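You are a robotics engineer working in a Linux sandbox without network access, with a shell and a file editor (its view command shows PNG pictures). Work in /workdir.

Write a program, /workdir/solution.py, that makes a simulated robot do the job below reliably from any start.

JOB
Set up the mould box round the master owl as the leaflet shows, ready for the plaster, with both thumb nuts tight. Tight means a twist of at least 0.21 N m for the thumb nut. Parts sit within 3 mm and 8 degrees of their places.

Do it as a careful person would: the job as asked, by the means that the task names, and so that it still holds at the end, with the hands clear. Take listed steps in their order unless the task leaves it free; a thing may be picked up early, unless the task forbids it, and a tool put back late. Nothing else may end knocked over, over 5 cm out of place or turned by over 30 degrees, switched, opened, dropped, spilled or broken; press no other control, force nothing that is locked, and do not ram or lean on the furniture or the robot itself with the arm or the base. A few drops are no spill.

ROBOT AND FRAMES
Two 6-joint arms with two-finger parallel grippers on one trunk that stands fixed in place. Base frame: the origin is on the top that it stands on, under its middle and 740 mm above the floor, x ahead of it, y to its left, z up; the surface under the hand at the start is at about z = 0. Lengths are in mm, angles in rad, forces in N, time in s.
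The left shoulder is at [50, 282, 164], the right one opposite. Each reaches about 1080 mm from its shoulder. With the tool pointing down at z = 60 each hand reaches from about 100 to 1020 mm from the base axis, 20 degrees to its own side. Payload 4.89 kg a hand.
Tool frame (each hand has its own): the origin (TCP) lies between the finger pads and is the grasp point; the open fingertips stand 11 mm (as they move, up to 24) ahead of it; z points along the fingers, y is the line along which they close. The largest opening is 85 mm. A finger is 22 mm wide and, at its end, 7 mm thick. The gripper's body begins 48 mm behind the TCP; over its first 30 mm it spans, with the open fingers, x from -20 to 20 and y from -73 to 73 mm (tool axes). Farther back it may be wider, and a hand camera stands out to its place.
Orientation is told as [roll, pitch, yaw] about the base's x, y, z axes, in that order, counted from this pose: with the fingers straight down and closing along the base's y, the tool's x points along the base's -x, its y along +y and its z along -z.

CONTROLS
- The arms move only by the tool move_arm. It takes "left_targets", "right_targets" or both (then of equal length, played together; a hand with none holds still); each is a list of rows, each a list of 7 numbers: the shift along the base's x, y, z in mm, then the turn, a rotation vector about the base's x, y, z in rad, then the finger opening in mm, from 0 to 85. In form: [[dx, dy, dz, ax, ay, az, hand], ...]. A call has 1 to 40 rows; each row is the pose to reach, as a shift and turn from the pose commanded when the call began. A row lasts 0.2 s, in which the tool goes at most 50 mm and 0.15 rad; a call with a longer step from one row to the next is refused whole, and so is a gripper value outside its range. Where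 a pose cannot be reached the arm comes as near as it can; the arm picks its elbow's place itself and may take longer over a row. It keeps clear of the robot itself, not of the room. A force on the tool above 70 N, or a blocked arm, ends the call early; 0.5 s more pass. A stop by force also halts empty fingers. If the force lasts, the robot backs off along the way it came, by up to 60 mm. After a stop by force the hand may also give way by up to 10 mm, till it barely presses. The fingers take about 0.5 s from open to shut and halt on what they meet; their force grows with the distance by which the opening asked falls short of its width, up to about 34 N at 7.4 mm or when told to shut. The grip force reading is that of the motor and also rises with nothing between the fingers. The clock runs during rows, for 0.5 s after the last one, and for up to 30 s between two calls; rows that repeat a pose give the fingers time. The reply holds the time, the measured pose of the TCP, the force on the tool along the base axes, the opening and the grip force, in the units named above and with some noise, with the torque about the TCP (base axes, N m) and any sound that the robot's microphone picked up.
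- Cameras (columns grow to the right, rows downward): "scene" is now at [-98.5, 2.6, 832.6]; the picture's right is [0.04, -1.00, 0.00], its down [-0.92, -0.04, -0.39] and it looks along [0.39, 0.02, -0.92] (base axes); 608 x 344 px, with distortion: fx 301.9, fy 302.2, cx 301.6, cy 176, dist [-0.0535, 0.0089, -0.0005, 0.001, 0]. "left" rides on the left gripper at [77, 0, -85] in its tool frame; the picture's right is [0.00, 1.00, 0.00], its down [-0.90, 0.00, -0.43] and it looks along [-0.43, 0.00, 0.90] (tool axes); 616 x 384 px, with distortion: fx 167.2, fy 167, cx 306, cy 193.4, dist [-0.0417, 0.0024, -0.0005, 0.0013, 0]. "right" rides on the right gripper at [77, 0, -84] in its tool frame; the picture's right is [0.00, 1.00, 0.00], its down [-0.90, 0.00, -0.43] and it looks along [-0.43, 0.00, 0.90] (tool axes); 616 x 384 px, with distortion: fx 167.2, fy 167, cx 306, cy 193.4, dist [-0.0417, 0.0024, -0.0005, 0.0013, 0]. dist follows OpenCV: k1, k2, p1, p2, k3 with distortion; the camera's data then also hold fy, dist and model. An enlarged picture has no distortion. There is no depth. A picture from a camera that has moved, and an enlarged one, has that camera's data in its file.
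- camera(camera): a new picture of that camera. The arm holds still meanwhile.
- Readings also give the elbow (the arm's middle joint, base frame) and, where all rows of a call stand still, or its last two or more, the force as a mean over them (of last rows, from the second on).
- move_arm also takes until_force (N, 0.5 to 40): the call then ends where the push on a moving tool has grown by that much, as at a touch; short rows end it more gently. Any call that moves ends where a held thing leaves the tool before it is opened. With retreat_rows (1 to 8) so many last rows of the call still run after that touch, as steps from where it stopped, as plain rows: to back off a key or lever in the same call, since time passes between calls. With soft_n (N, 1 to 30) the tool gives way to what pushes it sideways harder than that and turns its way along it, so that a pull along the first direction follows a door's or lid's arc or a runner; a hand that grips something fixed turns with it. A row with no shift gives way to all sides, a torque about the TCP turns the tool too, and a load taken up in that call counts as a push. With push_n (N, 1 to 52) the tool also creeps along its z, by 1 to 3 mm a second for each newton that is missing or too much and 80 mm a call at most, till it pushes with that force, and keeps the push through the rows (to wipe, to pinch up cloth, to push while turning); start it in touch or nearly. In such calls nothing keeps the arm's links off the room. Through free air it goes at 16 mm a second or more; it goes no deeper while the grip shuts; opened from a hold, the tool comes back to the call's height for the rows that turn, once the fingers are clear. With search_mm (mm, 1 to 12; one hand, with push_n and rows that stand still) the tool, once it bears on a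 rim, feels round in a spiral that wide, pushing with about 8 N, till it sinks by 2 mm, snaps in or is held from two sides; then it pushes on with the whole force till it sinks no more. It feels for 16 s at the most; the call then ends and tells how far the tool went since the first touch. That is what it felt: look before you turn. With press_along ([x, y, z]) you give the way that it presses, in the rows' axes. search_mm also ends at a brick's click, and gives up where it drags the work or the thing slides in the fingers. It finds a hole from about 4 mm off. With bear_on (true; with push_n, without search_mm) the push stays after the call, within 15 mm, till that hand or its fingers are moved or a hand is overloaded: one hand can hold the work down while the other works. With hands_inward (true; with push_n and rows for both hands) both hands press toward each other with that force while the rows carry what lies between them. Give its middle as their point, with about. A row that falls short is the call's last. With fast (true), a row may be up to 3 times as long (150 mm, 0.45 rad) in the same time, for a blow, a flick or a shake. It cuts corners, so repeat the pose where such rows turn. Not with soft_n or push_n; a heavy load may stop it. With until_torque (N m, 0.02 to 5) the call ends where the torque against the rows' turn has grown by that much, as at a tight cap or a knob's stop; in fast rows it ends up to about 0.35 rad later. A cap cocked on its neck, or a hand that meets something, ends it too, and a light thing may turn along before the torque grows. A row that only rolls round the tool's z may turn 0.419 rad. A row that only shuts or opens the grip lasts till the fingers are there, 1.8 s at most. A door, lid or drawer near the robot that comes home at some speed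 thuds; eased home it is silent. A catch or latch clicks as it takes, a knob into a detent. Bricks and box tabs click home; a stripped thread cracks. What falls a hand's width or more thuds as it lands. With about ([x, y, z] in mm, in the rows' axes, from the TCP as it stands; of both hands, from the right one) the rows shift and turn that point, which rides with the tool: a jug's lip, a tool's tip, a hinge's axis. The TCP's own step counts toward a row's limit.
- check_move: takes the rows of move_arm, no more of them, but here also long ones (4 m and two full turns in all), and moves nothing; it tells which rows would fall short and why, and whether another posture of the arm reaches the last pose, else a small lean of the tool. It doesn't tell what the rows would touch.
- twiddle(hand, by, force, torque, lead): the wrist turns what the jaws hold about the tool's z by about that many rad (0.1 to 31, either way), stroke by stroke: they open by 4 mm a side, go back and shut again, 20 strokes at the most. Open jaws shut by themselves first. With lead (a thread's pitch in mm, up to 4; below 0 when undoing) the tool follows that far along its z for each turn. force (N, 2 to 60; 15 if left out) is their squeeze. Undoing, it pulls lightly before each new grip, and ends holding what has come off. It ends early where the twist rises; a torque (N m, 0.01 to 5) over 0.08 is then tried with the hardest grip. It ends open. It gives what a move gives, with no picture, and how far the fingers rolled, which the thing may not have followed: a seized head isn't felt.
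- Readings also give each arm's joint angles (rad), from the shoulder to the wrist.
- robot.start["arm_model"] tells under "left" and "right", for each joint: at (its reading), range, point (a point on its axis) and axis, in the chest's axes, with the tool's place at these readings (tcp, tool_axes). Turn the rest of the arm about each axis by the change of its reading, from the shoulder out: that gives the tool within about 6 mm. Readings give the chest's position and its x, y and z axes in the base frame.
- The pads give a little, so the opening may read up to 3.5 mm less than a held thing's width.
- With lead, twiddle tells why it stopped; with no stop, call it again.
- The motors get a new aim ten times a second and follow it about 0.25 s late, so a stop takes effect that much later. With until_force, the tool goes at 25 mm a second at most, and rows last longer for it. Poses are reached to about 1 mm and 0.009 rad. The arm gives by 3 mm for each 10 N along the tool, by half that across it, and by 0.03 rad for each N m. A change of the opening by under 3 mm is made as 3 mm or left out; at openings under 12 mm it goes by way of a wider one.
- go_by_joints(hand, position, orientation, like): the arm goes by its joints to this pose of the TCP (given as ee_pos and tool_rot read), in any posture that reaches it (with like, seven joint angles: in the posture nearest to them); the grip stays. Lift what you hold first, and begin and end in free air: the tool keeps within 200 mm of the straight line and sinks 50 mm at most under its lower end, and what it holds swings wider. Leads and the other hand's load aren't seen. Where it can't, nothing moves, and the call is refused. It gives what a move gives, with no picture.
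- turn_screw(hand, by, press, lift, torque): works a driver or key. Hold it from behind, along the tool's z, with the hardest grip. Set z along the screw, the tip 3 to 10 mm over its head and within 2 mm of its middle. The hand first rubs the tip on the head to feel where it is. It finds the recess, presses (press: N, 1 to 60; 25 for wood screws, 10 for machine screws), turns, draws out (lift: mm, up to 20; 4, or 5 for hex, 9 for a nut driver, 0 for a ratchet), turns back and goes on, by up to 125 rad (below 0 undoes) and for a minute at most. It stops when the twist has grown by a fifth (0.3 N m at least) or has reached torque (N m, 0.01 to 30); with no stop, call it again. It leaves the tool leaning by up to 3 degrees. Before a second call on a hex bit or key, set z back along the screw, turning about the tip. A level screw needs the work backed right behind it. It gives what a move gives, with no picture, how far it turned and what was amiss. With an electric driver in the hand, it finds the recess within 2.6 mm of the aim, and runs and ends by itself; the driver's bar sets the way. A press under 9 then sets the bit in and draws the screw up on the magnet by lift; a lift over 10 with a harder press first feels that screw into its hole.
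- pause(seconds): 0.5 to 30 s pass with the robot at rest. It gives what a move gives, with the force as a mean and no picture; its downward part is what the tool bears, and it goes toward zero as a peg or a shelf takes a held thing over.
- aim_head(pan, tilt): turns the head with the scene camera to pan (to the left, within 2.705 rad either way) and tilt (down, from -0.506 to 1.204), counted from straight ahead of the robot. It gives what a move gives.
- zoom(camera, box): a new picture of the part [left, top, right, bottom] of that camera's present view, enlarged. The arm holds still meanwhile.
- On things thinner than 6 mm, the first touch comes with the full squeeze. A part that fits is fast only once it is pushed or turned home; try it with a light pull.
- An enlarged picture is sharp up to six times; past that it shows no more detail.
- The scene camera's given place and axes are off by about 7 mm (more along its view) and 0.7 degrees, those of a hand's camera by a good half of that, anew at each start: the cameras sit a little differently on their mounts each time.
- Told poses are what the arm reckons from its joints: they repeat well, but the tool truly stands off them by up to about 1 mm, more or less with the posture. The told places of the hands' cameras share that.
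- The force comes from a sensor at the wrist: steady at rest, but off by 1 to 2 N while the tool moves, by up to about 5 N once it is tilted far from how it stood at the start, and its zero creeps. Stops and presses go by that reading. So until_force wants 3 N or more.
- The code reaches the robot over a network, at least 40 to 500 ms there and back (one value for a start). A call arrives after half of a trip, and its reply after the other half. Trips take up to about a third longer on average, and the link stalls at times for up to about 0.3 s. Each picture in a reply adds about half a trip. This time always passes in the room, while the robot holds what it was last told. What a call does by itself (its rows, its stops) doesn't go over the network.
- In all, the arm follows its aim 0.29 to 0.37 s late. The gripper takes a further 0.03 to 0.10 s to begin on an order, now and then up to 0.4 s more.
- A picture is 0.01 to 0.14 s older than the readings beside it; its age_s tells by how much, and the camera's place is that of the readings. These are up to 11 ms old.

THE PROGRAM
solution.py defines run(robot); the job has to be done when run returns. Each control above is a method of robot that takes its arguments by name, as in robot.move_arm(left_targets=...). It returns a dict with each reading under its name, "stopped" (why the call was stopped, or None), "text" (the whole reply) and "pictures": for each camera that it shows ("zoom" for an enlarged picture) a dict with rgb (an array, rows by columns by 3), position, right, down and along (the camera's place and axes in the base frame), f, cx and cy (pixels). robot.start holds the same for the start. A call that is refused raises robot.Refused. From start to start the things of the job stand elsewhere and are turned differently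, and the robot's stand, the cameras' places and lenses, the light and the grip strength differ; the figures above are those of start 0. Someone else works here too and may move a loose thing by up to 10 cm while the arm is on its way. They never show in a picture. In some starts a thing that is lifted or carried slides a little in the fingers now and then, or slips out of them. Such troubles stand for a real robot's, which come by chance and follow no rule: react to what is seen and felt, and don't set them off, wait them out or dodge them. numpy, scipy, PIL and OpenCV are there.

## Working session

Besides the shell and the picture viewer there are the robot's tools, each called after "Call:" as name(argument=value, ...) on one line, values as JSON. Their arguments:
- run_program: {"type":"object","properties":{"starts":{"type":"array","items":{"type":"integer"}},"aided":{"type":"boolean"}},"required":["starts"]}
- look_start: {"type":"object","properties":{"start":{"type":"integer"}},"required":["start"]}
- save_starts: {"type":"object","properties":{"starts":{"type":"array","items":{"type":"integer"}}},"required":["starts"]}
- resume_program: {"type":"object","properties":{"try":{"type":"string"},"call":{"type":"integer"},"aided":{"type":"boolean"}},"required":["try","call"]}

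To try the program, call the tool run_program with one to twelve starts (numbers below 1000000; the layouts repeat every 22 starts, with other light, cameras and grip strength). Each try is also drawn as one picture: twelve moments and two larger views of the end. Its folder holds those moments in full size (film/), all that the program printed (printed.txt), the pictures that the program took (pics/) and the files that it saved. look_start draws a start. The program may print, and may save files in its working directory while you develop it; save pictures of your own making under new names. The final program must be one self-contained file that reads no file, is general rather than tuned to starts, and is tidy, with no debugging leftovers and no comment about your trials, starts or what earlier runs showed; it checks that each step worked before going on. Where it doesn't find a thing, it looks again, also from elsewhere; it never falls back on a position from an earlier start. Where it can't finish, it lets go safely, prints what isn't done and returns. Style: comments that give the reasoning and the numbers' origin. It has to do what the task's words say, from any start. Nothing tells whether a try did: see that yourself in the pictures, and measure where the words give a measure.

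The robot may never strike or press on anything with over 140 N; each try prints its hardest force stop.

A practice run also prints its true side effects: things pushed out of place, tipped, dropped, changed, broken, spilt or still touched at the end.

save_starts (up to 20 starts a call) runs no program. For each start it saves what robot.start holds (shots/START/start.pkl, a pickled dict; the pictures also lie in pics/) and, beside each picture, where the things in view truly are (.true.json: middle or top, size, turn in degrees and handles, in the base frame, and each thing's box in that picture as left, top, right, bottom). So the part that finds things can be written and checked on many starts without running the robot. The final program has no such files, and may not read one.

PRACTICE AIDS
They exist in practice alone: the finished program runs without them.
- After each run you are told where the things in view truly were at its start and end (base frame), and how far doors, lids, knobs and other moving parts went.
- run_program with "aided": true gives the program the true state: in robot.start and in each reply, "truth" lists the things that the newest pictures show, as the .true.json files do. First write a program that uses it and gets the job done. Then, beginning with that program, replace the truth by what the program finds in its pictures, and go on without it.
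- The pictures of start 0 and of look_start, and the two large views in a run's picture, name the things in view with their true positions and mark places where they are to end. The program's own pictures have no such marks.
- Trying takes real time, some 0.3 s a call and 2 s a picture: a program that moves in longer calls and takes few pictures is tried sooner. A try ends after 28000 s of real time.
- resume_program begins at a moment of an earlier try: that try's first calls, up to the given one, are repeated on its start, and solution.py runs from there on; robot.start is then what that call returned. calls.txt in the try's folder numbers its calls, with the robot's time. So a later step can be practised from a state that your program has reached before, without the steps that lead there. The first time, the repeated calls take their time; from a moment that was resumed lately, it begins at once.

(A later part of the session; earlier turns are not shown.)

```bash
cd /workdir/dev; cat h_look.py f_parts.py
```

```text
# ----------------------------------------------------------------------------
# Looking: the table, the cameras' errors, the search for things, and close looks.
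# ----------------------------------------------------------------------------

def around(thing, margin):
    """Points that frame a thing with a margin."""
    return (apply(thing.T, thing.kind.shape.points[::5])[:, None] + CUBE * (margin, margin, 1)).reshape(-1, 3)


def levelled(T):
    return flat(T[0, 3], T[1, 3], yaw_of(T))


class Looker(Rig):
    CELL = 10.0     # the table is mapped in cells this wide, to know where no camera has looked yet

    def __init__(self, robot):
        super().__init__(robot)
        self.parts = parts_in_order()
        self.leaflet, self.base, self.rack, self.block = (Thing(kind) for kind in (LEAFLET, BASE, RACK, BLOCK))
        self.things = [self.leaflet, self.base, self.rack, self.block] + self.parts
        self.set_table((-110, -660), (780, 700))       # as far as the arms could reach on it
        self.walls = []

    def set_table(self, low, high):
        """The table stands in a corner, with walls along its far and its left edge."""
        self.table = np.array([low[:2], high[:2]], float)
        self.walls = [box((high[0], 2000), (-2000, 2000), (-800, 2000)),
                      box((-2000, 2000), (high[1], 2000), (-800, 2000))]

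    def table_corners(self):
        return brick(*self.table.T, (0, 0))

    def occluders(self, but=None):
        return [(thing.kind.shape, thing.T) for thing in self.things if thing.T is not None and thing is not but]

    def bare_table(self, view, but=None):
        """The pixels that show the table, or something on it that is not known yet."""
        ground = view.on_level(np.indices(view.size[::-1])[::-1].transpose(1, 2, 0), 0)[..., :2]
        free = ((ground > self.table[0]) & (ground < self.table[1] + 15)).all(2) & ~view.blocked
        for shape, T in self.occluders(but):
            if view.inside(view.project(apply(T, shape.points[::20])), -30).any():
                body = view.outline([apply(T, piece) for piece in shape.pieces])
                free &= ~grown(body, min(2 * view.pixels_per_mm(T[:3, 3]), 12))
        return free

    def first_look(self):
        """Finds the table's edges and the base, and from the base the scene camera's height and tilt."""
        self.call("aim_head", pan=0.0, tilt=1.17)       # nearly as far down as the head goes
        self.scene_lens = self.call("camera", camera="scene")["pictures"]["scene"]
        reach = self.table_corners()
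        for attempt in range(4):
            view = self.scene_view(reach)
            colours = Colours(view, ~view.blocked)
            # The table is the largest plain patch of its colour; the floor is like it, but patterned.
            plain = (np.hypot(colours.red, colours.yellow) < 0.06) & ~view.blocked
            _, labels, stats, _ = cv2.connectedComponentsWithStats((~grown(~plain, 4)).astype(np.uint8))
            pixels = np.argwhere(grown(labels == 1 + stats[1:, 4].argmax(), 4))[::5, ::-1]
            self.set_table(*np.percentile(view.on_level(pixels, 0), (0.03, 99.97), axis=0))
            for _, _, T in spot([BASE], 1, view, colours, self.bare_table(view), (), level=(10, 0.015, 0.015)):
                self.base.T = levelled(T)
                self.scene_error = self.base.T @ inv(T)
                view.T = self.scene_error @ view.T
                self.set_table(*np.percentile(view.on_level(pixels, 0), (0.03, 99.97), axis=0))
                self.forget_cover()
                return self.survey(view)
            for arm in self.arms.values():
                parks = self.parking(arm)
                self.park(arm, parks[2 * attempt % len(parks)])
        raise Trouble("the base is nowhere to be seen")

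    def forget_cover(self):
        x, y = (np.arange(low + 15, high - 15, self.CELL) for low, high in self.table.T)
        self.cells = np.stack(np.meshgrid(x, y, [0.0], indexing="ij"), -1)[:, :, 0]
        self.unseen = np.ones(self.cells.shape[:2], bool)

    def missing(self):
        return [thing for thing in self.things if thing.T is None]

    def survey(self, view):
        """Looks for all missing things in a view, the large ones first."""
        free = self.bare_table(view)
        colours = Colours(view, free)
        for kinds in ([LEAFLET], [BASE], [RACK], CLAYS, [PLUG], [BLOCK], [CLAW], [STUD], [OWL], [NUT]):
            wanted = [thing for thing in self.missing() if thing.kind in kinds]
            sought = [FULL_RACK] if kinds == [RACK] else kinds
            for _, kind, T in spot(sought, len(wanted), view, colours, free, self.occluders()) if wanted else ():
                if kind is FULL_RACK:
                    self.rack.T = T
                    for board_kind, slot in RACK_SLOTS:
                        next(thing for thing in self.missing() if thing.kind is board_kind).T = T @ slot
                elif thing := next((thing for thing in self.missing() if thing.kind is kind), None):
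                    thing.T = T
        clear = ~grown(~free, min(10 * view.pixels_per_mm(view.on_level(view.size / 2, 0)), 25))
        self.unseen &= ~view.at(clear, self.cells.reshape(-1, 3)).reshape(self.unseen.shape)

    def search(self, wanted, near=None):
        """Looks until the wanted things are found: round the point `near`, then with the scene
        camera, then with the hands at each patch of the table that no camera has shown yet."""
        def done():
            return all(thing.T is not None for thing in wanted)

        if near is not None:
            self.forget_cover()
            self.look_at(near)
        if not done():
            for arm in self.arms.values():
                self.park(arm)
            self.survey(self.scene_view(self.table_corners()))
        for _ in range(14):
            if done():
                return
            balls = np.c_[self.cells.reshape(-1, 3) + 8 * UP, np.zeros(self.unseen.size)][:, None]
            feet = [link for hand in SIDE for link in capsules(hand, np.zeros(6))[:1]]
            gaps = np.minimum.reduce([boxes.gap(balls) for boxes in self.obstacles()] + [link_gap(balls, feet)])
            patches = cv2.GaussianBlur((self.unseen & (gaps > 14).reshape(self.unseen.shape)).astype(float), (0, 0), 2)
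            if patches.max() < 0.25:
                break
            # Things lie where the robot can work: the nearer to the base, the likelier.
            away = np.linalg.norm(self.cells - (self.base.T[:3, 3] if near is None else near), axis=2)
            target = self.cells.reshape(-1, 3)[((patches > 0.2) * patches * np.exp(-away / 250)).argmax()]
            self.look_at(target)
            self.unseen &= np.linalg.norm(self.cells - target, axis=2) > 35
        if not done():
            raise Trouble("not found: " + ", ".join(thing.kind.name for thing in wanted if thing.T is None))

    def posture(self, arm, q, balls, merit, squeeze=0.0):
        """Of rows of postures q (n, k, 6), the one of most merit for which the other arm can
        make room. Returns (merit, its index, the other arm's posture) or None."""
        other, best = self.other(arm), None
        parks = self.parking(other)
        # A park costs more the less handy it is, and the present one costs nothing.
        costs = [0 if np.abs(park - other.q).max() < 0.03 else 0.5 + 0.2 * i for i, park in enumerate(parks)]
        for i in np.argsort(-merit)[:12]:
            if merit[i] == -np.inf or (best and merit[i] < best[0]):
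                break
            for j in np.argsort(costs):
                if self.apart(arm, q[i], balls, parks[j]).min() > -squeeze:
                    best = max(best or (-np.inf,), (merit[i] - costs[j], i, parks[j]), key=lambda b: b[0])
                    break
        return best

    def lookout(self, arm, tools, target):
        """Of these tool poses, the handiest from which the camera has a free sight of the target."""
        q = joints_for(arm.hand, tools)
        q = q[~np.isnan(q).any(1)]
        if not len(q):
            return None
        obstacles, balls = self.obstacles(), arm.balls()
        safe = (self.clearance(arm.hand, q, balls, obstacles) > (3, TRAVEL_MARGIN, TRAVEL_HEIGHT)).all(1)
        merit = np.minimum(self.sight_gap(arm, q, target, obstacles), 30) / 10 - self.effort(arm, q)
        best = self.posture(arm, q[:, None], balls, np.where(safe, merit, -np.inf))
        return best and (best[0], arm, q[best[1]], best[2])

    def sight_gap(self, arm, q, target, obstacles):
        """How far the line from the hand's camera to a point passes by everything else."""
        eyes = (tool_poses(arm.hand, q) @ arm.camera)[:, None, :3, 3]
        line = target + 25 * UP + (eyes - target - 25 * UP) * np.linspace(0.05, 0.9, 12)[:, None]
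        line = np.concatenate([line, np.zeros((*line.shape[:2], 1))], 2)
        other = self.other(arm)
        links_ = capsules(arm.hand, q)[:4] + capsules(other.hand, other.q)[:3]
        return np.minimum.reduce([boxes.gap(line) for boxes in obstacles] + [link_gap(line, links_)])

    @staticmethod
    def effort(arm, q):
        return np.linalg.norm((q - arm.q) * LEVERS, axis=1) / 500

    def look_at(self, target):
        """Surveys the table round a point with whichever hand sees it best."""
        choices = []
        for arm in self.arms.values():
            # The camera looks 25 degrees past the fingers, and they hide what is beyond 40.
            tools = [flat(*target[:2], yaw) @ pose((77 - back, 0, height)) @ TOOL_DOWN
                     for yaw in np.arange(12) * PI / 6 for back, height in ((0, 180), (120, 180), (60, 280), (180, 280))]
            choices.append(self.lookout(arm, tools, target))
        for _, arm, q, park in sorted(filter(None, choices), key=lambda choice: -choice[0])[:1]:
            self.go(arm, q, park)
            self.survey(self.hand_view(arm, ring(*target, 190)))

    def calibrate(self, arm):
        """Measures how the hand's camera really sits. The hand turns on the spot over the base,
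        which shows the tool's axis in the camera's frame; a step aside shows the turn about it."""
        x, y = np.clip(self.base.T[0, 3], 240, 380), self.base.T[1, 3]
        middle, sights = flat(x, y, 0, 230), []
        roll = joints_for(arm.hand, middle @ TOOL_DOWN)[0, 5]
        turns = [np.sign(arm.q[5] + 1e-9) * turn for turn in (2.36, 0.79, -0.79, -2.36)]
        for aside, turn in [(0, turn) for turn in turns] + [(-110 * SIDE[arm.hand], turns[-1] / 3)]:
            tool = shifted(middle, (0, aside, 0)) @ TOOL_DOWN @ flat(0, 0, turn - roll)
            if choice := self.lookout(arm, [tool], self.base.T[:3, 3]):
                self.go(*choice[1:])
                view = self.hand_view(arm, around(self.base, 30))
                free = self.bare_table(view, self.base)
                for _, _, T in spot([BASE], 1, view, Colours(view, free), free, (), level=(8, 0.02, 0.02)):
                    T, _ = fit(BASE.shape, T, view, (9, 9, 9, 0.05, 0.05, 0.05), 1.5, self.occluders(self.base))
                    sights.append((view.T @ inv(arm.mount), view.T, T))
        if len(sights) < 3:
            raise Trouble(f"the {arm.hand} hand did not see the base")
        # The painted owl tells the base's ends apart; most views decide.
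        ends = [flat(0, 0, PI * (angle(T, self.base.T) > PI / 2)) for _, _, T in sights]
        flip = flat(0, 0, PI * (np.mean([end[0, 0] for end in ends]) < 0))
        start = levelled(sights[0][2] @ ends[0] @ flip)
        probes = brick((-100, 100), (-60, 60), (PLATE_TOP, BOX_TOP))
        seen = [(told, apply(inv(used) @ T @ end @ flip, probes)) for (told, used, T), end in zip(sights, ends)]

        def unknowns(p):
            return pose(p[:3], p[3:6]), start @ pose((*p[6:8], 0), p[8:])

        def misses(p):
            mount, base = unknowns(p)
            # The mount's errors are told as 4 mm and 0.007 rad; the views agree to about 0.3 mm.
            return np.r_[np.ravel([apply(told @ mount, points) - apply(base, probes) for told, points in seen]),
                         p[:3] / 8, p[3:6] / 0.01, p[8:10] / 0.002]

        result = least_squares(misses, np.zeros(11), x_scale="jac")
        if np.abs(result.fun[:-8]).max() > 2.5:
            raise Trouble("the views of the base do not agree")
        arm.mount, base = unknowns(result.x)
        return levelled(base), flip

    def align_scene(self, base, flip):
        """Moves the scene camera, and all that it found, to agree with a hand's view of the base."""
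        change = base @ inv(self.base.T @ flip)
        self.scene_error = change @ self.scene_error
        for thing in self.placed():
            thing.T = change @ thing.T
        self.base.T = base
        # Each wall is taken at its place beside the work.
        edges = apply(change, [(self.table[0, 0], 0, 0), (200, self.table[0, 1], 0),
                               (self.table[1, 0], 0, 0), (200, self.table[1, 1], 0)])
        self.set_table(np.diag(edges[:2]), np.diag(edges[2:]))

    def sight(self, arm, thing):
        """Measures a thing's pose from close by; where it is not there, its pose becomes unknown."""
        view = self.hand_view(arm, around(thing, 22))
        kind, others = thing.kind, self.occluders(thing)
        on_table = abs(thing.T[2, 3]) < 1 and tilt_of(thing.T) < 0.01
        guesses = [thing.T @ flat(x, y) for y in (0, 4, -4, 8, -8) for x in (0, 5, -5)]
        doubt = (3, 3, *LEVEL, 0.1) if on_table else (3, 3, 0.3, 0.01, 0.003, 0.03)
        T, edges = best_fit(kind.shape, guesses[:1] if on_table else guesses, view, doubt, 2.5, others, thing.T)
        if on_table and edges < 0.85:
            free = self.bare_table(view, thing)
            if found := [T for _, _, T in spot([kind], 2, view, Colours(view, free), free, others)]:
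                T, edges = min(found, key=lambda T: distance(T, thing.T)), 1.0
        if edges > 0.6:
            thing.T = T
        else:
            thing.lose()

    def sight_base(self, arm):
        """Measures the base anew, as this hand sees it from here."""
        view = self.hand_view(arm, around(self.base, 6))
        start = levelled(self.base.T)
        guesses = [start @ flat(x, y) for x in (0, 5, -5) for y in (0, 5, -5)]
        T, edges = best_fit(BASE.shape, guesses, view, (3, 3, 0.7, 0.002, 0.002, 0.02), 2.5, self.occluders(self.base))
        if edges < 0.55:
            raise Trouble("the base is not where it was")
        for part in self.parts:
            if part.done:
                part.T = T @ inv(self.base.T) @ part.T
        self.base.T = T
        return view

    def sight_held(self, arm):
        """Measures how the part sits in the hand. The pads fix it sideways, but it may slide or swivel."""
        part = arm.held
        view = self.hand_view(arm, around(part, 8))
        slips = [pose()] + [pose((x, 0, z), (0, swivel, 0))
                            for z in (0, 4, 8) for x in (0, 4, -4) for swivel in (0, 0.15, -0.15)][1:]
        T, edges = best_fit(part.kind.shape, [arm.tool @ slip @ arm.grip for slip in slips], view,
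                            (1.5, 0.5, 0.6, 0.005, 0.025, 0.1 if part.kind is NUT else 0.012), 2.5, (), arm.tool)
        if edges < 0.4:
            raise Trouble(f"the {part.kind.name} cannot be made out in the hand")
        arm.grip, part.T = inv(arm.tool) @ T, T

# ----------------------------------------------------------------------------
# The things of the job, how each is held, and where the leaflet puts it.
# ----------------------------------------------------------------------------

class Kind:
    """period: the turn after which the thing looks the same.
    mark: the part of the shape that has its colour, if not all.
    grips: (x, y, height of the fingertips, width, turn); at turn 0 the fingers close along y.
    lean: how far the hand may lean when it seats the thing.
    entry: how far above its seat the thing first meets what guides it.
    drop: how far above its seat it has to be let go."""

    def __init__(self, name, shape, colour=None, period=2 * PI, turns=None, mark=None,
                 grips=(), lean=0.0, entry=0.0, drop=0.0):
        self.name, self.shape, self.colour, self.period = name, shape, colour, period
        self.turns, self.mark = turns or (0, period), mark or shape
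        self.grips, self.lean, self.entry, self.drop = grips, lean, entry, drop
        self.rests = [np.eye(4)]
        self.alike = [flat(0, 0, yaw) for yaw in np.arange(0, 2 * PI - 1e-6, period)]
        _, spread = np.unique(np.round(shape.points / 20), axis=0, return_index=True)
        self.balls = np.c_[shape.points[spread], np.full(len(spread), 3.0)]

    def like(self, T, other):
        """Of the poses that look the same as T, the one nearest to `other`."""
        yaw = yaw_of(inv(T) @ other)
        return T @ flat(0, 0, yaw if self.period == ROUND else self.period * np.round(yaw / self.period))


ROUND = PI / 6                  # a turned part is tried in twelve turns
PITCH = 1.25                    # the screws are M8
CLAYS = [Kind("clay half", clay_shape(side), "clay", lean=0.55, entry=14,
              grips=[(x, side * y, 3, width, 0) for x, y, width in ((0, 33.6, 23), (-27, 32.6, 25))])
         for side in (1, -1)]
# The fingertips have to stay above the clay, so the owl falls the last few millimetres.
OWL = Kind("owl", owl_shape(), "white", lean=0.0, entry=16, drop=6.5, grips=[(9, 0, 10, 39.2, 0)])
PLUG = Kind("plug", plug_shape(), "yellow", lean=0.0, entry=16,
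            grips=[(-4, 0, 17.5, 25.4, 0), (0, 0, 17.5, 36.6, PI / 2)])
STUD = Kind("stud", stud_shape(), "green", ROUND, entry=10.2, grips=[(0, 0, 11.7, 14.8, 0)])
LONG_BOARD = Kind("long board", board_shape(190, 70, NOTCH_X, (39, 70)), "white", PI, lean=0.55, entry=24,
                  grips=[(x, 0, 48, 8, 0) for x in (0, 35)])
# Gripped in its middle, a short board would put a finger too near the post.
SHORT_BOARD = Kind("short board", board_shape(140, 62, GROOVE_Y, (0, 31)), "blue", PI, lean=0.55, entry=62,
                   grips=[(x, 0, 40, 8, 0) for x in (26,)])
CLAW = Kind("claw", claw_shape(), "red", lean=0.27, entry=SCREW_TOP - BOX_TOP + 6,
            grips=[(3, 0, 7.5, 24, 0), (0, 0, 7.5, 54, PI / 2)])
# A nut slides down its screw until the thread takes it, six turns above the claw.
NUT = Kind("thumb nut", nut_shape(), "black", ROUND, entry=SCREW_TOP - 95, drop=6 * PITCH,
           grips=[(0, 0, 6.5, 29.1, 0)])

BASE = Kind("base", base_shape(), "grey")
BLOCK = Kind("stud block", Shape([brick((-85, 85), (-18, 18), (0, 16))], step=3.0), "wood", PI)
RACK = Kind("rack", Shape([brick((-35, 35), (-90, 90), (0, 18))], step=3.0))
RACK_SLOTS = [(kind, flat(0, y, 0, 6)) for kind, y in
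              ((LONG_BOARD, 69), (LONG_BOARD, 23), (SHORT_BOARD, -23), (SHORT_BOARD, -69))]
# The white boards are too like the table, so the rack is found with all four by the blue ones.
FULL_RACK = Kind("rack", joined((RACK.shape, np.eye(4)), *((kind.shape, T) for kind, T in RACK_SLOTS), step=3.0),
                 "blue", mark=joined(*((kind.shape, T) for kind, T in RACK_SLOTS[2:]), step=6.0))
# The leaflet faces the robot, and only its lower part is seen against the table.
LEAFLET = Kind("leaflet", leaflet_shape(), "not table", turns=(-2.4, -0.7), mark=Shape(
    [np.array([(x, y, z) for x in (-210, 210) for y, z in ((0, 3), (114, 190), (5, 3))])], step=9.0))


class Thing:
    """T is its pose, or None while that is not known; seat is where it belongs on the base."""

    def __init__(self, kind, seat=None):
        self.kind, self.seat = kind, seat
        self.T, self.done, self.last_place = None, False, None

    def lose(self):
        self.last_place, self.T, self.done = self.T[:3, 3] * (1, 1, 0), None, False


def parts_in_order():
    """The parts in the order of the leaflet's steps, with their seats as its top view shows."""
    # The clay halves are aimed 0.15 mm outward, within their pins' play, so as to pass each other.
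    seats = [(kind, flat(0, 0.15 * side, 0, PLATE_TOP)) for kind, side in zip(CLAYS, (1, -1))]
    seats += [(OWL, flat(-12, 0, 0, PLATE_TOP)), (PLUG, flat(50.3, 0, 0, PLATE_TOP))]
    seats += [(STUD, flat(x, side * y, 0, PLATE_TOP + CLAY_HEIGHT - STUD.entry))
              for side in (1, -1) for x, y in STUD_HOLES]
    seats += [(LONG_BOARD, flat(0, y, 0, GROOVE_FLOOR)) for y in (GROOVE_Y, -GROOVE_Y)]
    seats += [(SHORT_BOARD, flat(x, 0, PI / 2, PLATE_TOP)) for x in (NOTCH_X, -NOTCH_X)]
    seats += [(CLAW, flat(0, 0, yaw) @ flat(POST_X - CLAW_HOLE_X, 0, 0, BOX_TOP - 6)) for yaw in (0, PI)]
    seats += [(NUT, flat(x, 0, 0, BOX_TOP + 11)) for x in (POST_X, -POST_X)]
    return [Thing(kind, seat) for kind, seat in seats]
```

```bash
cd /workdir/dev; cat i_job.py
```

```text
# ----------------------------------------------------------------------------
# Planning: which hand takes a part, how, and where it can set it down.
# ----------------------------------------------------------------------------

HOVER = 70.0            # from this far back along the tool a part lies in the middle of the picture
LEANS = (0.0, 0.26, 0.52, 0.78)
SQUEEZES = (0.0, 7.0)   # where nothing else will do, the wide margins are cut by this much
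RELEASE = 7.0           # the fingers open by this much to let go
TWIST = 0.3             # N m: the 0.21 that is asked for, plus three times the sensor's noise


class Grasp:
    """A way to hold a part. `tool` is the tool's pose in the part's frame."""

    def __init__(self, x, y, tip, width, turn, flip, lean):
        self.width, self.lean = width, abs(lean)
        # A leaning finger, 22 mm wide, is raised until its lower corner is where its tip would be.
        self.tool = (flat(x, y, turn + flip, tip + 11 * abs(np.sin(lean))) @ TOOL_DOWN
                     @ pose(turn=(0, lean, 0)) @ pose((0, 0, -tip_reach(width))))


# index: which of the offered poses; q: the joints at the start of its approach; park: the other arm's.
Stance = namedtuple("Stance", "merit index tool q park")
Pick = namedtuple("Pick", "merit arm grasp opening stance to_seat")


class Planner(Looker):
    def __init__(self, robot):
        super().__init__(robot)
        self.mishaps = []       # (arm, tool pose) at which something went wrong

    def seat_of(self, part):
        return self.base.T @ part.seat

    def stance(self, arm, tools, backs, opening, part, squeeze):
        """The best of these tool poses to work at, each come to from `backs` away, or None."""
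        shares = (0, 0.12, 0.3, 0.6, 1)
        q = joints_for(arm.hand, [shifted(T, back * share) for T, back in zip(tools, backs) for share in shares])
        q = q.reshape(len(tools), len(shares), 6)
        index = np.nonzero(np.ptp(q[..., 5], axis=1) < 1)[0]        # also drops those out of reach
        if not len(index):
            return None
        q, balls, obstacles = q[index], hand_balls(opening), self.obstacles(part)
        spare = self.clearance(arm.hand, q.reshape(-1, 6), balls, obstacles).reshape(len(q), -1, 3).min(1)
        mishaps = [sum(6 if angle(T, tools[i]) < 0.2 else 1 for who, T in self.mishaps
                       if who is arm and distance(T, tools[i]) < 25) for i in index]
        # Room for the fingers counts most; then room for the arm, a free sight and a short way.
        merit = (np.minimum(spare[:, 1], 8) + np.minimum(spare[:, 0], 20) / 5 - self.effort(arm, q[:, -1])
                 + np.minimum(self.sight_gap(arm, q[:, -1], tools[0][:3, 3] - 15 * UP, obstacles), 10) / 4
                 - 8 * np.maximum(np.abs(q[:, 0, 5]) - 2.5, 0) - mishaps)
        fits = (spare > (-squeeze, 0.8, 0.5)).all(1)
        best = self.posture(arm, q, balls, np.where(fits, merit, -np.inf), squeeze)
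        return best and Stance(best[0], index[best[1]], tools[index[best[1]]], q[best[1], -1], best[2])

    def set_down_stance(self, arm, part, targets, tool, width, height, squeeze):
        """The stance for lowering a part by `height` to one of the targets, with the tool at `tool` in its frame."""
        return self.stance(arm, [T @ tool for T in targets], [height * UP] * len(targets),
                           width + RELEASE, part, squeeze)

    def release_poses(self, part):
        return [shifted(self.seat_of(part), part.kind.drop * UP) @ alike for alike in part.kind.alike]

    def seating_stance(self, arm, part, tool, width, squeeze):
        return self.set_down_stance(arm, part, self.release_poses(part), tool, width, part.kind.entry + 25, squeeze)

    def best_pick(self, part, T, to_seat, squeeze):
        """The best way to pick up a part that lies at T, with a grasp that can seat it or with any."""
        kind, picks = part.kind, []
        for lean in LEANS:
            if (to_seat and lean > kind.lean) or any(pick.merit > 20 for pick in picks):
                break
            grasps = [Grasp(x, y, tip if to_seat else min(tip, 3), width, turn, flip, way * lean)
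                      for x, y, tip, width, turn in kind.grips
                      for flip in ((0, PI) if kind.period != ROUND else (0,)) for way in ((1, -1) if lean else (1,))]
            for arm, grasp in itertools.product(self.arms.values(), grasps):
                end = self.seating_stance(arm, part, grasp.tool, grasp.width, squeeze) if to_seat else Stance(14, 0, 0, 0, 0)
                tools = [T @ alike @ grasp.tool for alike in kind.alike]
                for play in (16, 9) if end else ():
                    opening = grasp.width + play
                    if start := self.stance(arm, tools, [-HOVER * tool[:3, 2] for tool in tools], opening, part, squeeze):
                        merit = start.merit + end.merit - 8 * lean + (play - 16) / 2
                        picks.append(Pick(merit, arm, grasp, opening, start, to_seat))
        return max(picks, key=lambda pick: pick.merit, default=None)

    def plan(self, part, aside):
        """A pick for the seat or, if there is none or `aside` is asked, one to move the part to a better place."""
        for squeeze, to_seat in itertools.product(SQUEEZES, (True, False)[aside:]):
            if pick := self.best_pick(part, part.T, to_seat, squeeze):
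                return pick
        raise Trouble(f"no hand can get at the {part.kind.name}")

    def free_place(self, arm):
        """The nearest free place on the table where the held part can be set down and then
        be picked up for its seat, with the stance for it."""
        part = arm.held
        cells = self.cells[::3, ::3].reshape(-1, 3)
        # The hands work freely from about 260 mm off the arms' feet and 160 mm off the mast.
        cells = cells[(np.linalg.norm(np.abs(cells[:, :2]) - np.abs(ARM_FOOT[:2]), axis=1) > 260)
                      & (np.linalg.norm(cells, axis=1) > 160) & (np.abs(cells[:, 1]) < 450) & (cells[:, 0] > 50)]
        centred = flat(*-part.kind.shape.middle[:2])
        poses = np.array([[flat(x, y, yaw) @ centred for yaw in np.arange(12) * PI / 6] for x, y, _ in cells])
        balls = carried(poses.reshape(-1, 4, 4), part.kind.balls)
        gaps = np.minimum(*(boxes.gap(balls) for boxes in self.obstacles())).reshape(len(cells), -1)
        costs = np.linalg.norm(cells - part.T[:3, 3], axis=1) - 12 * np.minimum(gaps.max(1), 45)
        for i in np.argsort(costs)[:40]:
            targets = poses[i][gaps[i] > max(min(gaps[i].max(), 45) - 10, 8)]
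            stance = self.set_down_stance(arm, part, targets, inv(arm.grip), arm.gripped, 50, 0) if len(targets) else None
            if stance and any(self.best_pick(part, targets[stance.index], True, squeeze) for squeeze in SQUEEZES):
                return targets[stance.index], stance
        raise Trouble(f"there is no free place for the {part.kind.name}")


# ----------------------------------------------------------------------------
# The job: taking each part, seating it and checking it.
# ----------------------------------------------------------------------------

# Where a part is tried, counted from its seat: the arm's joints move in steps, which scatters
# the hand by 0.4 mm, sight errs by as much again, and the fits have about 0.8 mm of play.
PECKS = [(0, 0), (0, 0)] + [(r * np.cos(t), r * np.sin(t)) for r in (0.9, 1.7) for t in np.arange(7) * 6 * PI / 7]


class Job(Planner):
    def take_stance(self, arm, stance, opening=None):
        self.mishaps.append((arm, stance.tool))
        self.go(arm, stance.q, stance.park, opening, then=[stance.tool])
        self.mishaps.pop()

    def back_off(self, arm, way=None):
        self.move(arm, shifted(arm.tool, -HOVER * arm.tool[:3, 2] if way is None else way), step=20)

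    def take(self, part, aside):
        """Picks a part up; returns the pick."""
        sure = False
        for _ in range(6):
            if part.T is None:
                self.search([part], near=part.last_place)
            pick = self.plan(part, aside)
            arm, tool, expected = pick.arm, pick.stance.tool, part.T
            self.take_stance(arm, pick.stance, pick.opening)
            if sure:
                break
            self.sight(arm, part)
            sure = part.T is not None and distance(part.T, expected) < 10
        else:
            raise Trouble(f"the {part.kind.name} does not stay put")
        self.line(arm, tool, until_force=5)
        if distance(arm.tool, tool) > 2.5:
            self.mishaps.append((arm, tool))
            raise Trouble(f"the hand did not get down to the {part.kind.name}")
        self.set_fingers(arm, 0)
        if not -PAD_GIVE < arm.width - pick.grasp.width < 2.5:
            width = arm.width
            self.set_fingers(arm, pick.opening)
            raise Trouble(f"the fingers closed to {width} mm on the {part.kind.name}")
        # The pads have centred the part and turned it square to them.
        grip = shifted(inv(tool) @ part.T, (inv(arm.tool) @ tool)[:3, 3] * (1, 0, 1))
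        if part.kind is NUT and part.T[2, 3] > BOX_TOP:
            self.unscrew(arm)
        arm.held, arm.grip, arm.gripped = part, grip, pick.grasp.width
        self.back_off(arm)
        return pick

    def let_go(self, arm):
        arm.held = None
        self.set_fingers(arm, arm.gripped + RELEASE)

    def put_aside(self, arm):
        target, stance = self.free_place(arm)
        self.take_stance(arm, stance)
        self.sight_held(arm)
        self.move(arm, shifted(target, 12 * UP) @ inv(arm.grip))
        self.line(arm, shifted(target, -3 * UP) @ inv(arm.grip), step=2.5, until_force=3)
        if arm.held.T[2, 3] - target[2, 3] > 4:
            raise Trouble(f"something lies where the {arm.held.kind.name} was to be put")
        arm.held.T = target
        self.let_go(arm)
        self.back_off(arm)

    def line_up(self, arm):
        """Brings the held part to just above its guides, going by sight; returns its seat."""
        part, kind = arm.held, arm.held.kind
        for height in (kind.entry + 7, kind.entry + 3):
            self.sight_base(arm)
            self.sight_held(arm)
            seat = kind.like(self.seat_of(part), part.T)
            self.move(arm, shifted(seat, height * UP) @ inv(arm.grip))
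        return seat

    def insert(self, arm):
        """Lowers the held part into its seat. Where it bears on a rim it is lifted and tried
        a little to one side; rubbing it round instead would drag the loose boards over."""
        part, kind = arm.held, arm.held.kind
        home = shifted(self.line_up(arm), kind.drop * UP)
        for i, (x, y) in enumerate(PECKS):
            if i:
                self.line(arm, home @ flat(x, y, 0, part.T[2, 3] - home[2, 3] + 3) @ inv(arm.grip))
            self.line(arm, home @ flat(x, y, 0, 0 if kind is OWL else -2.5) @ inv(arm.grip), step=2.5, until_force=5)
            if part.T[2, 3] - home[2, 3] < 2.5:
                return
        raise Trouble(f"the {kind.name} does not go in")

    def seat(self, arm):
        part = arm.held
        for squeeze in SQUEEZES:
            if stance := self.seating_stance(arm, part, inv(arm.grip), arm.gripped, squeeze):
                break
        else:
            return self.put_aside(arm)
        self.take_stance(arm, stance)
        self.insert(arm)
        if part.kind is NUT:
            self.tighten(arm)
        else:
            self.let_go(arm)
            part.T = shifted(part.T, -part.kind.drop * UP)
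        self.back_off(arm, 50 * UP)
        self.check(arm, part)

    def tighten(self, arm):
        """Runs the nut down until it has twice in a row stood the twist asked for. The hand ends open."""
        part, arm.held, stands = arm.held, None, 0
        lowest = arm.tool[2, 3] - NUT.drop - 3      # any lower, and the nut has not followed the fingers
        for _ in range(7):                          # a call makes two and a half of the six turns
            reply = self.call("twiddle", hand=arm.hand, by=31, lead=PITCH, torque=TWIST)
            part.T, arm.opening = arm.tool @ arm.grip, arm.width
            stands = stands + 1 if "torque asked" in reply["text"] else 0
            if stands == 2:
                return
            if arm.tool[2, 3] < lowest:
                break
        raise Trouble("the thumb nut does not get tight")

    def unscrew(self, arm):
        """Takes a nut off its thread for a fresh start. The hand ends shut once the nut is free."""
        width = arm.width
        for _ in range(5):
            self.call("twiddle", hand=arm.hand, by=-31, lead=-PITCH, force=30)
            if arm.width < width + 3:
                return
        arm.opening = arm.width
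        raise Trouble("the thumb nut does not come off")

    def check(self, arm, part):
        self.sight_base(arm)
        view = self.hand_view(arm, around(part, 6))
        seat = part.kind.like(self.seat_of(part), part.T)
        spin = 0.1 if part.kind is NUT else 0.03
        T, edges = best_fit(part.kind.shape, [seat, part.T, seat @ flat(0, 0, 2 * spin)], view,
                            (1.5, 1.5, 1.0, 0.03, 0.03, spin), 2.5, self.occluders(part), seat)
        part.T, seat = T, part.kind.like(seat, T)
        # A little under the 3 mm and 8 degrees that are allowed, since sight errs too.
        part.done = edges > 0.4 and distance(T, seat) < 2.4 and angle(T, seat) < 0.11
        if not part.done:
            raise Trouble(f"the {part.kind.name} is not in its place")

    def withdraw(self):
        """After a trouble, lifts each hand that is down among the things."""
        for arm in self.arms.values():
            if arm.tool[2, 3] < BOX_TOP + 60:
                self.line(arm, shifted(arm.tool, 50 * (UP if arm.held else -arm.tool[:3, 2])), until_force=15)

    def assemble(self, part):
        failures = 0
        for _ in range(12):
            try:
                arm = next((arm for arm in self.arms.values() if arm.held), None)
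                to_seat = failures % 3 != 2
                if not arm:
                    _, arm, *_, to_seat = self.take(part, aside=False)
                (self.seat if to_seat else self.put_aside)(arm)
                if part.done:
                    return
            except Trouble as trouble:
                print(f"Trying again: {trouble}.")
                failures += 1
                if failures > 3 or "not found" in str(trouble): raise
                self.withdraw()
        raise Trouble(f"the {part.kind.name} could not be seated")

    def prepare(self):
        self.first_look()
        for i, arm in enumerate(self.arms.values()):
            base, flip = self.calibrate(arm)
            if i == 0:
                self.align_scene(base, flip)
            if self.missing():
                self.survey(self.scene_view(self.table_corners()))
        if self.missing():
            self.search(self.parts)

    def run(self):
        self.prepare()
        for part in self.parts:
            if not part.done:
                self.assemble(part)
        for arm in self.arms.values():
            self.park(arm)


def run(robot):
    Job(robot).run()
```

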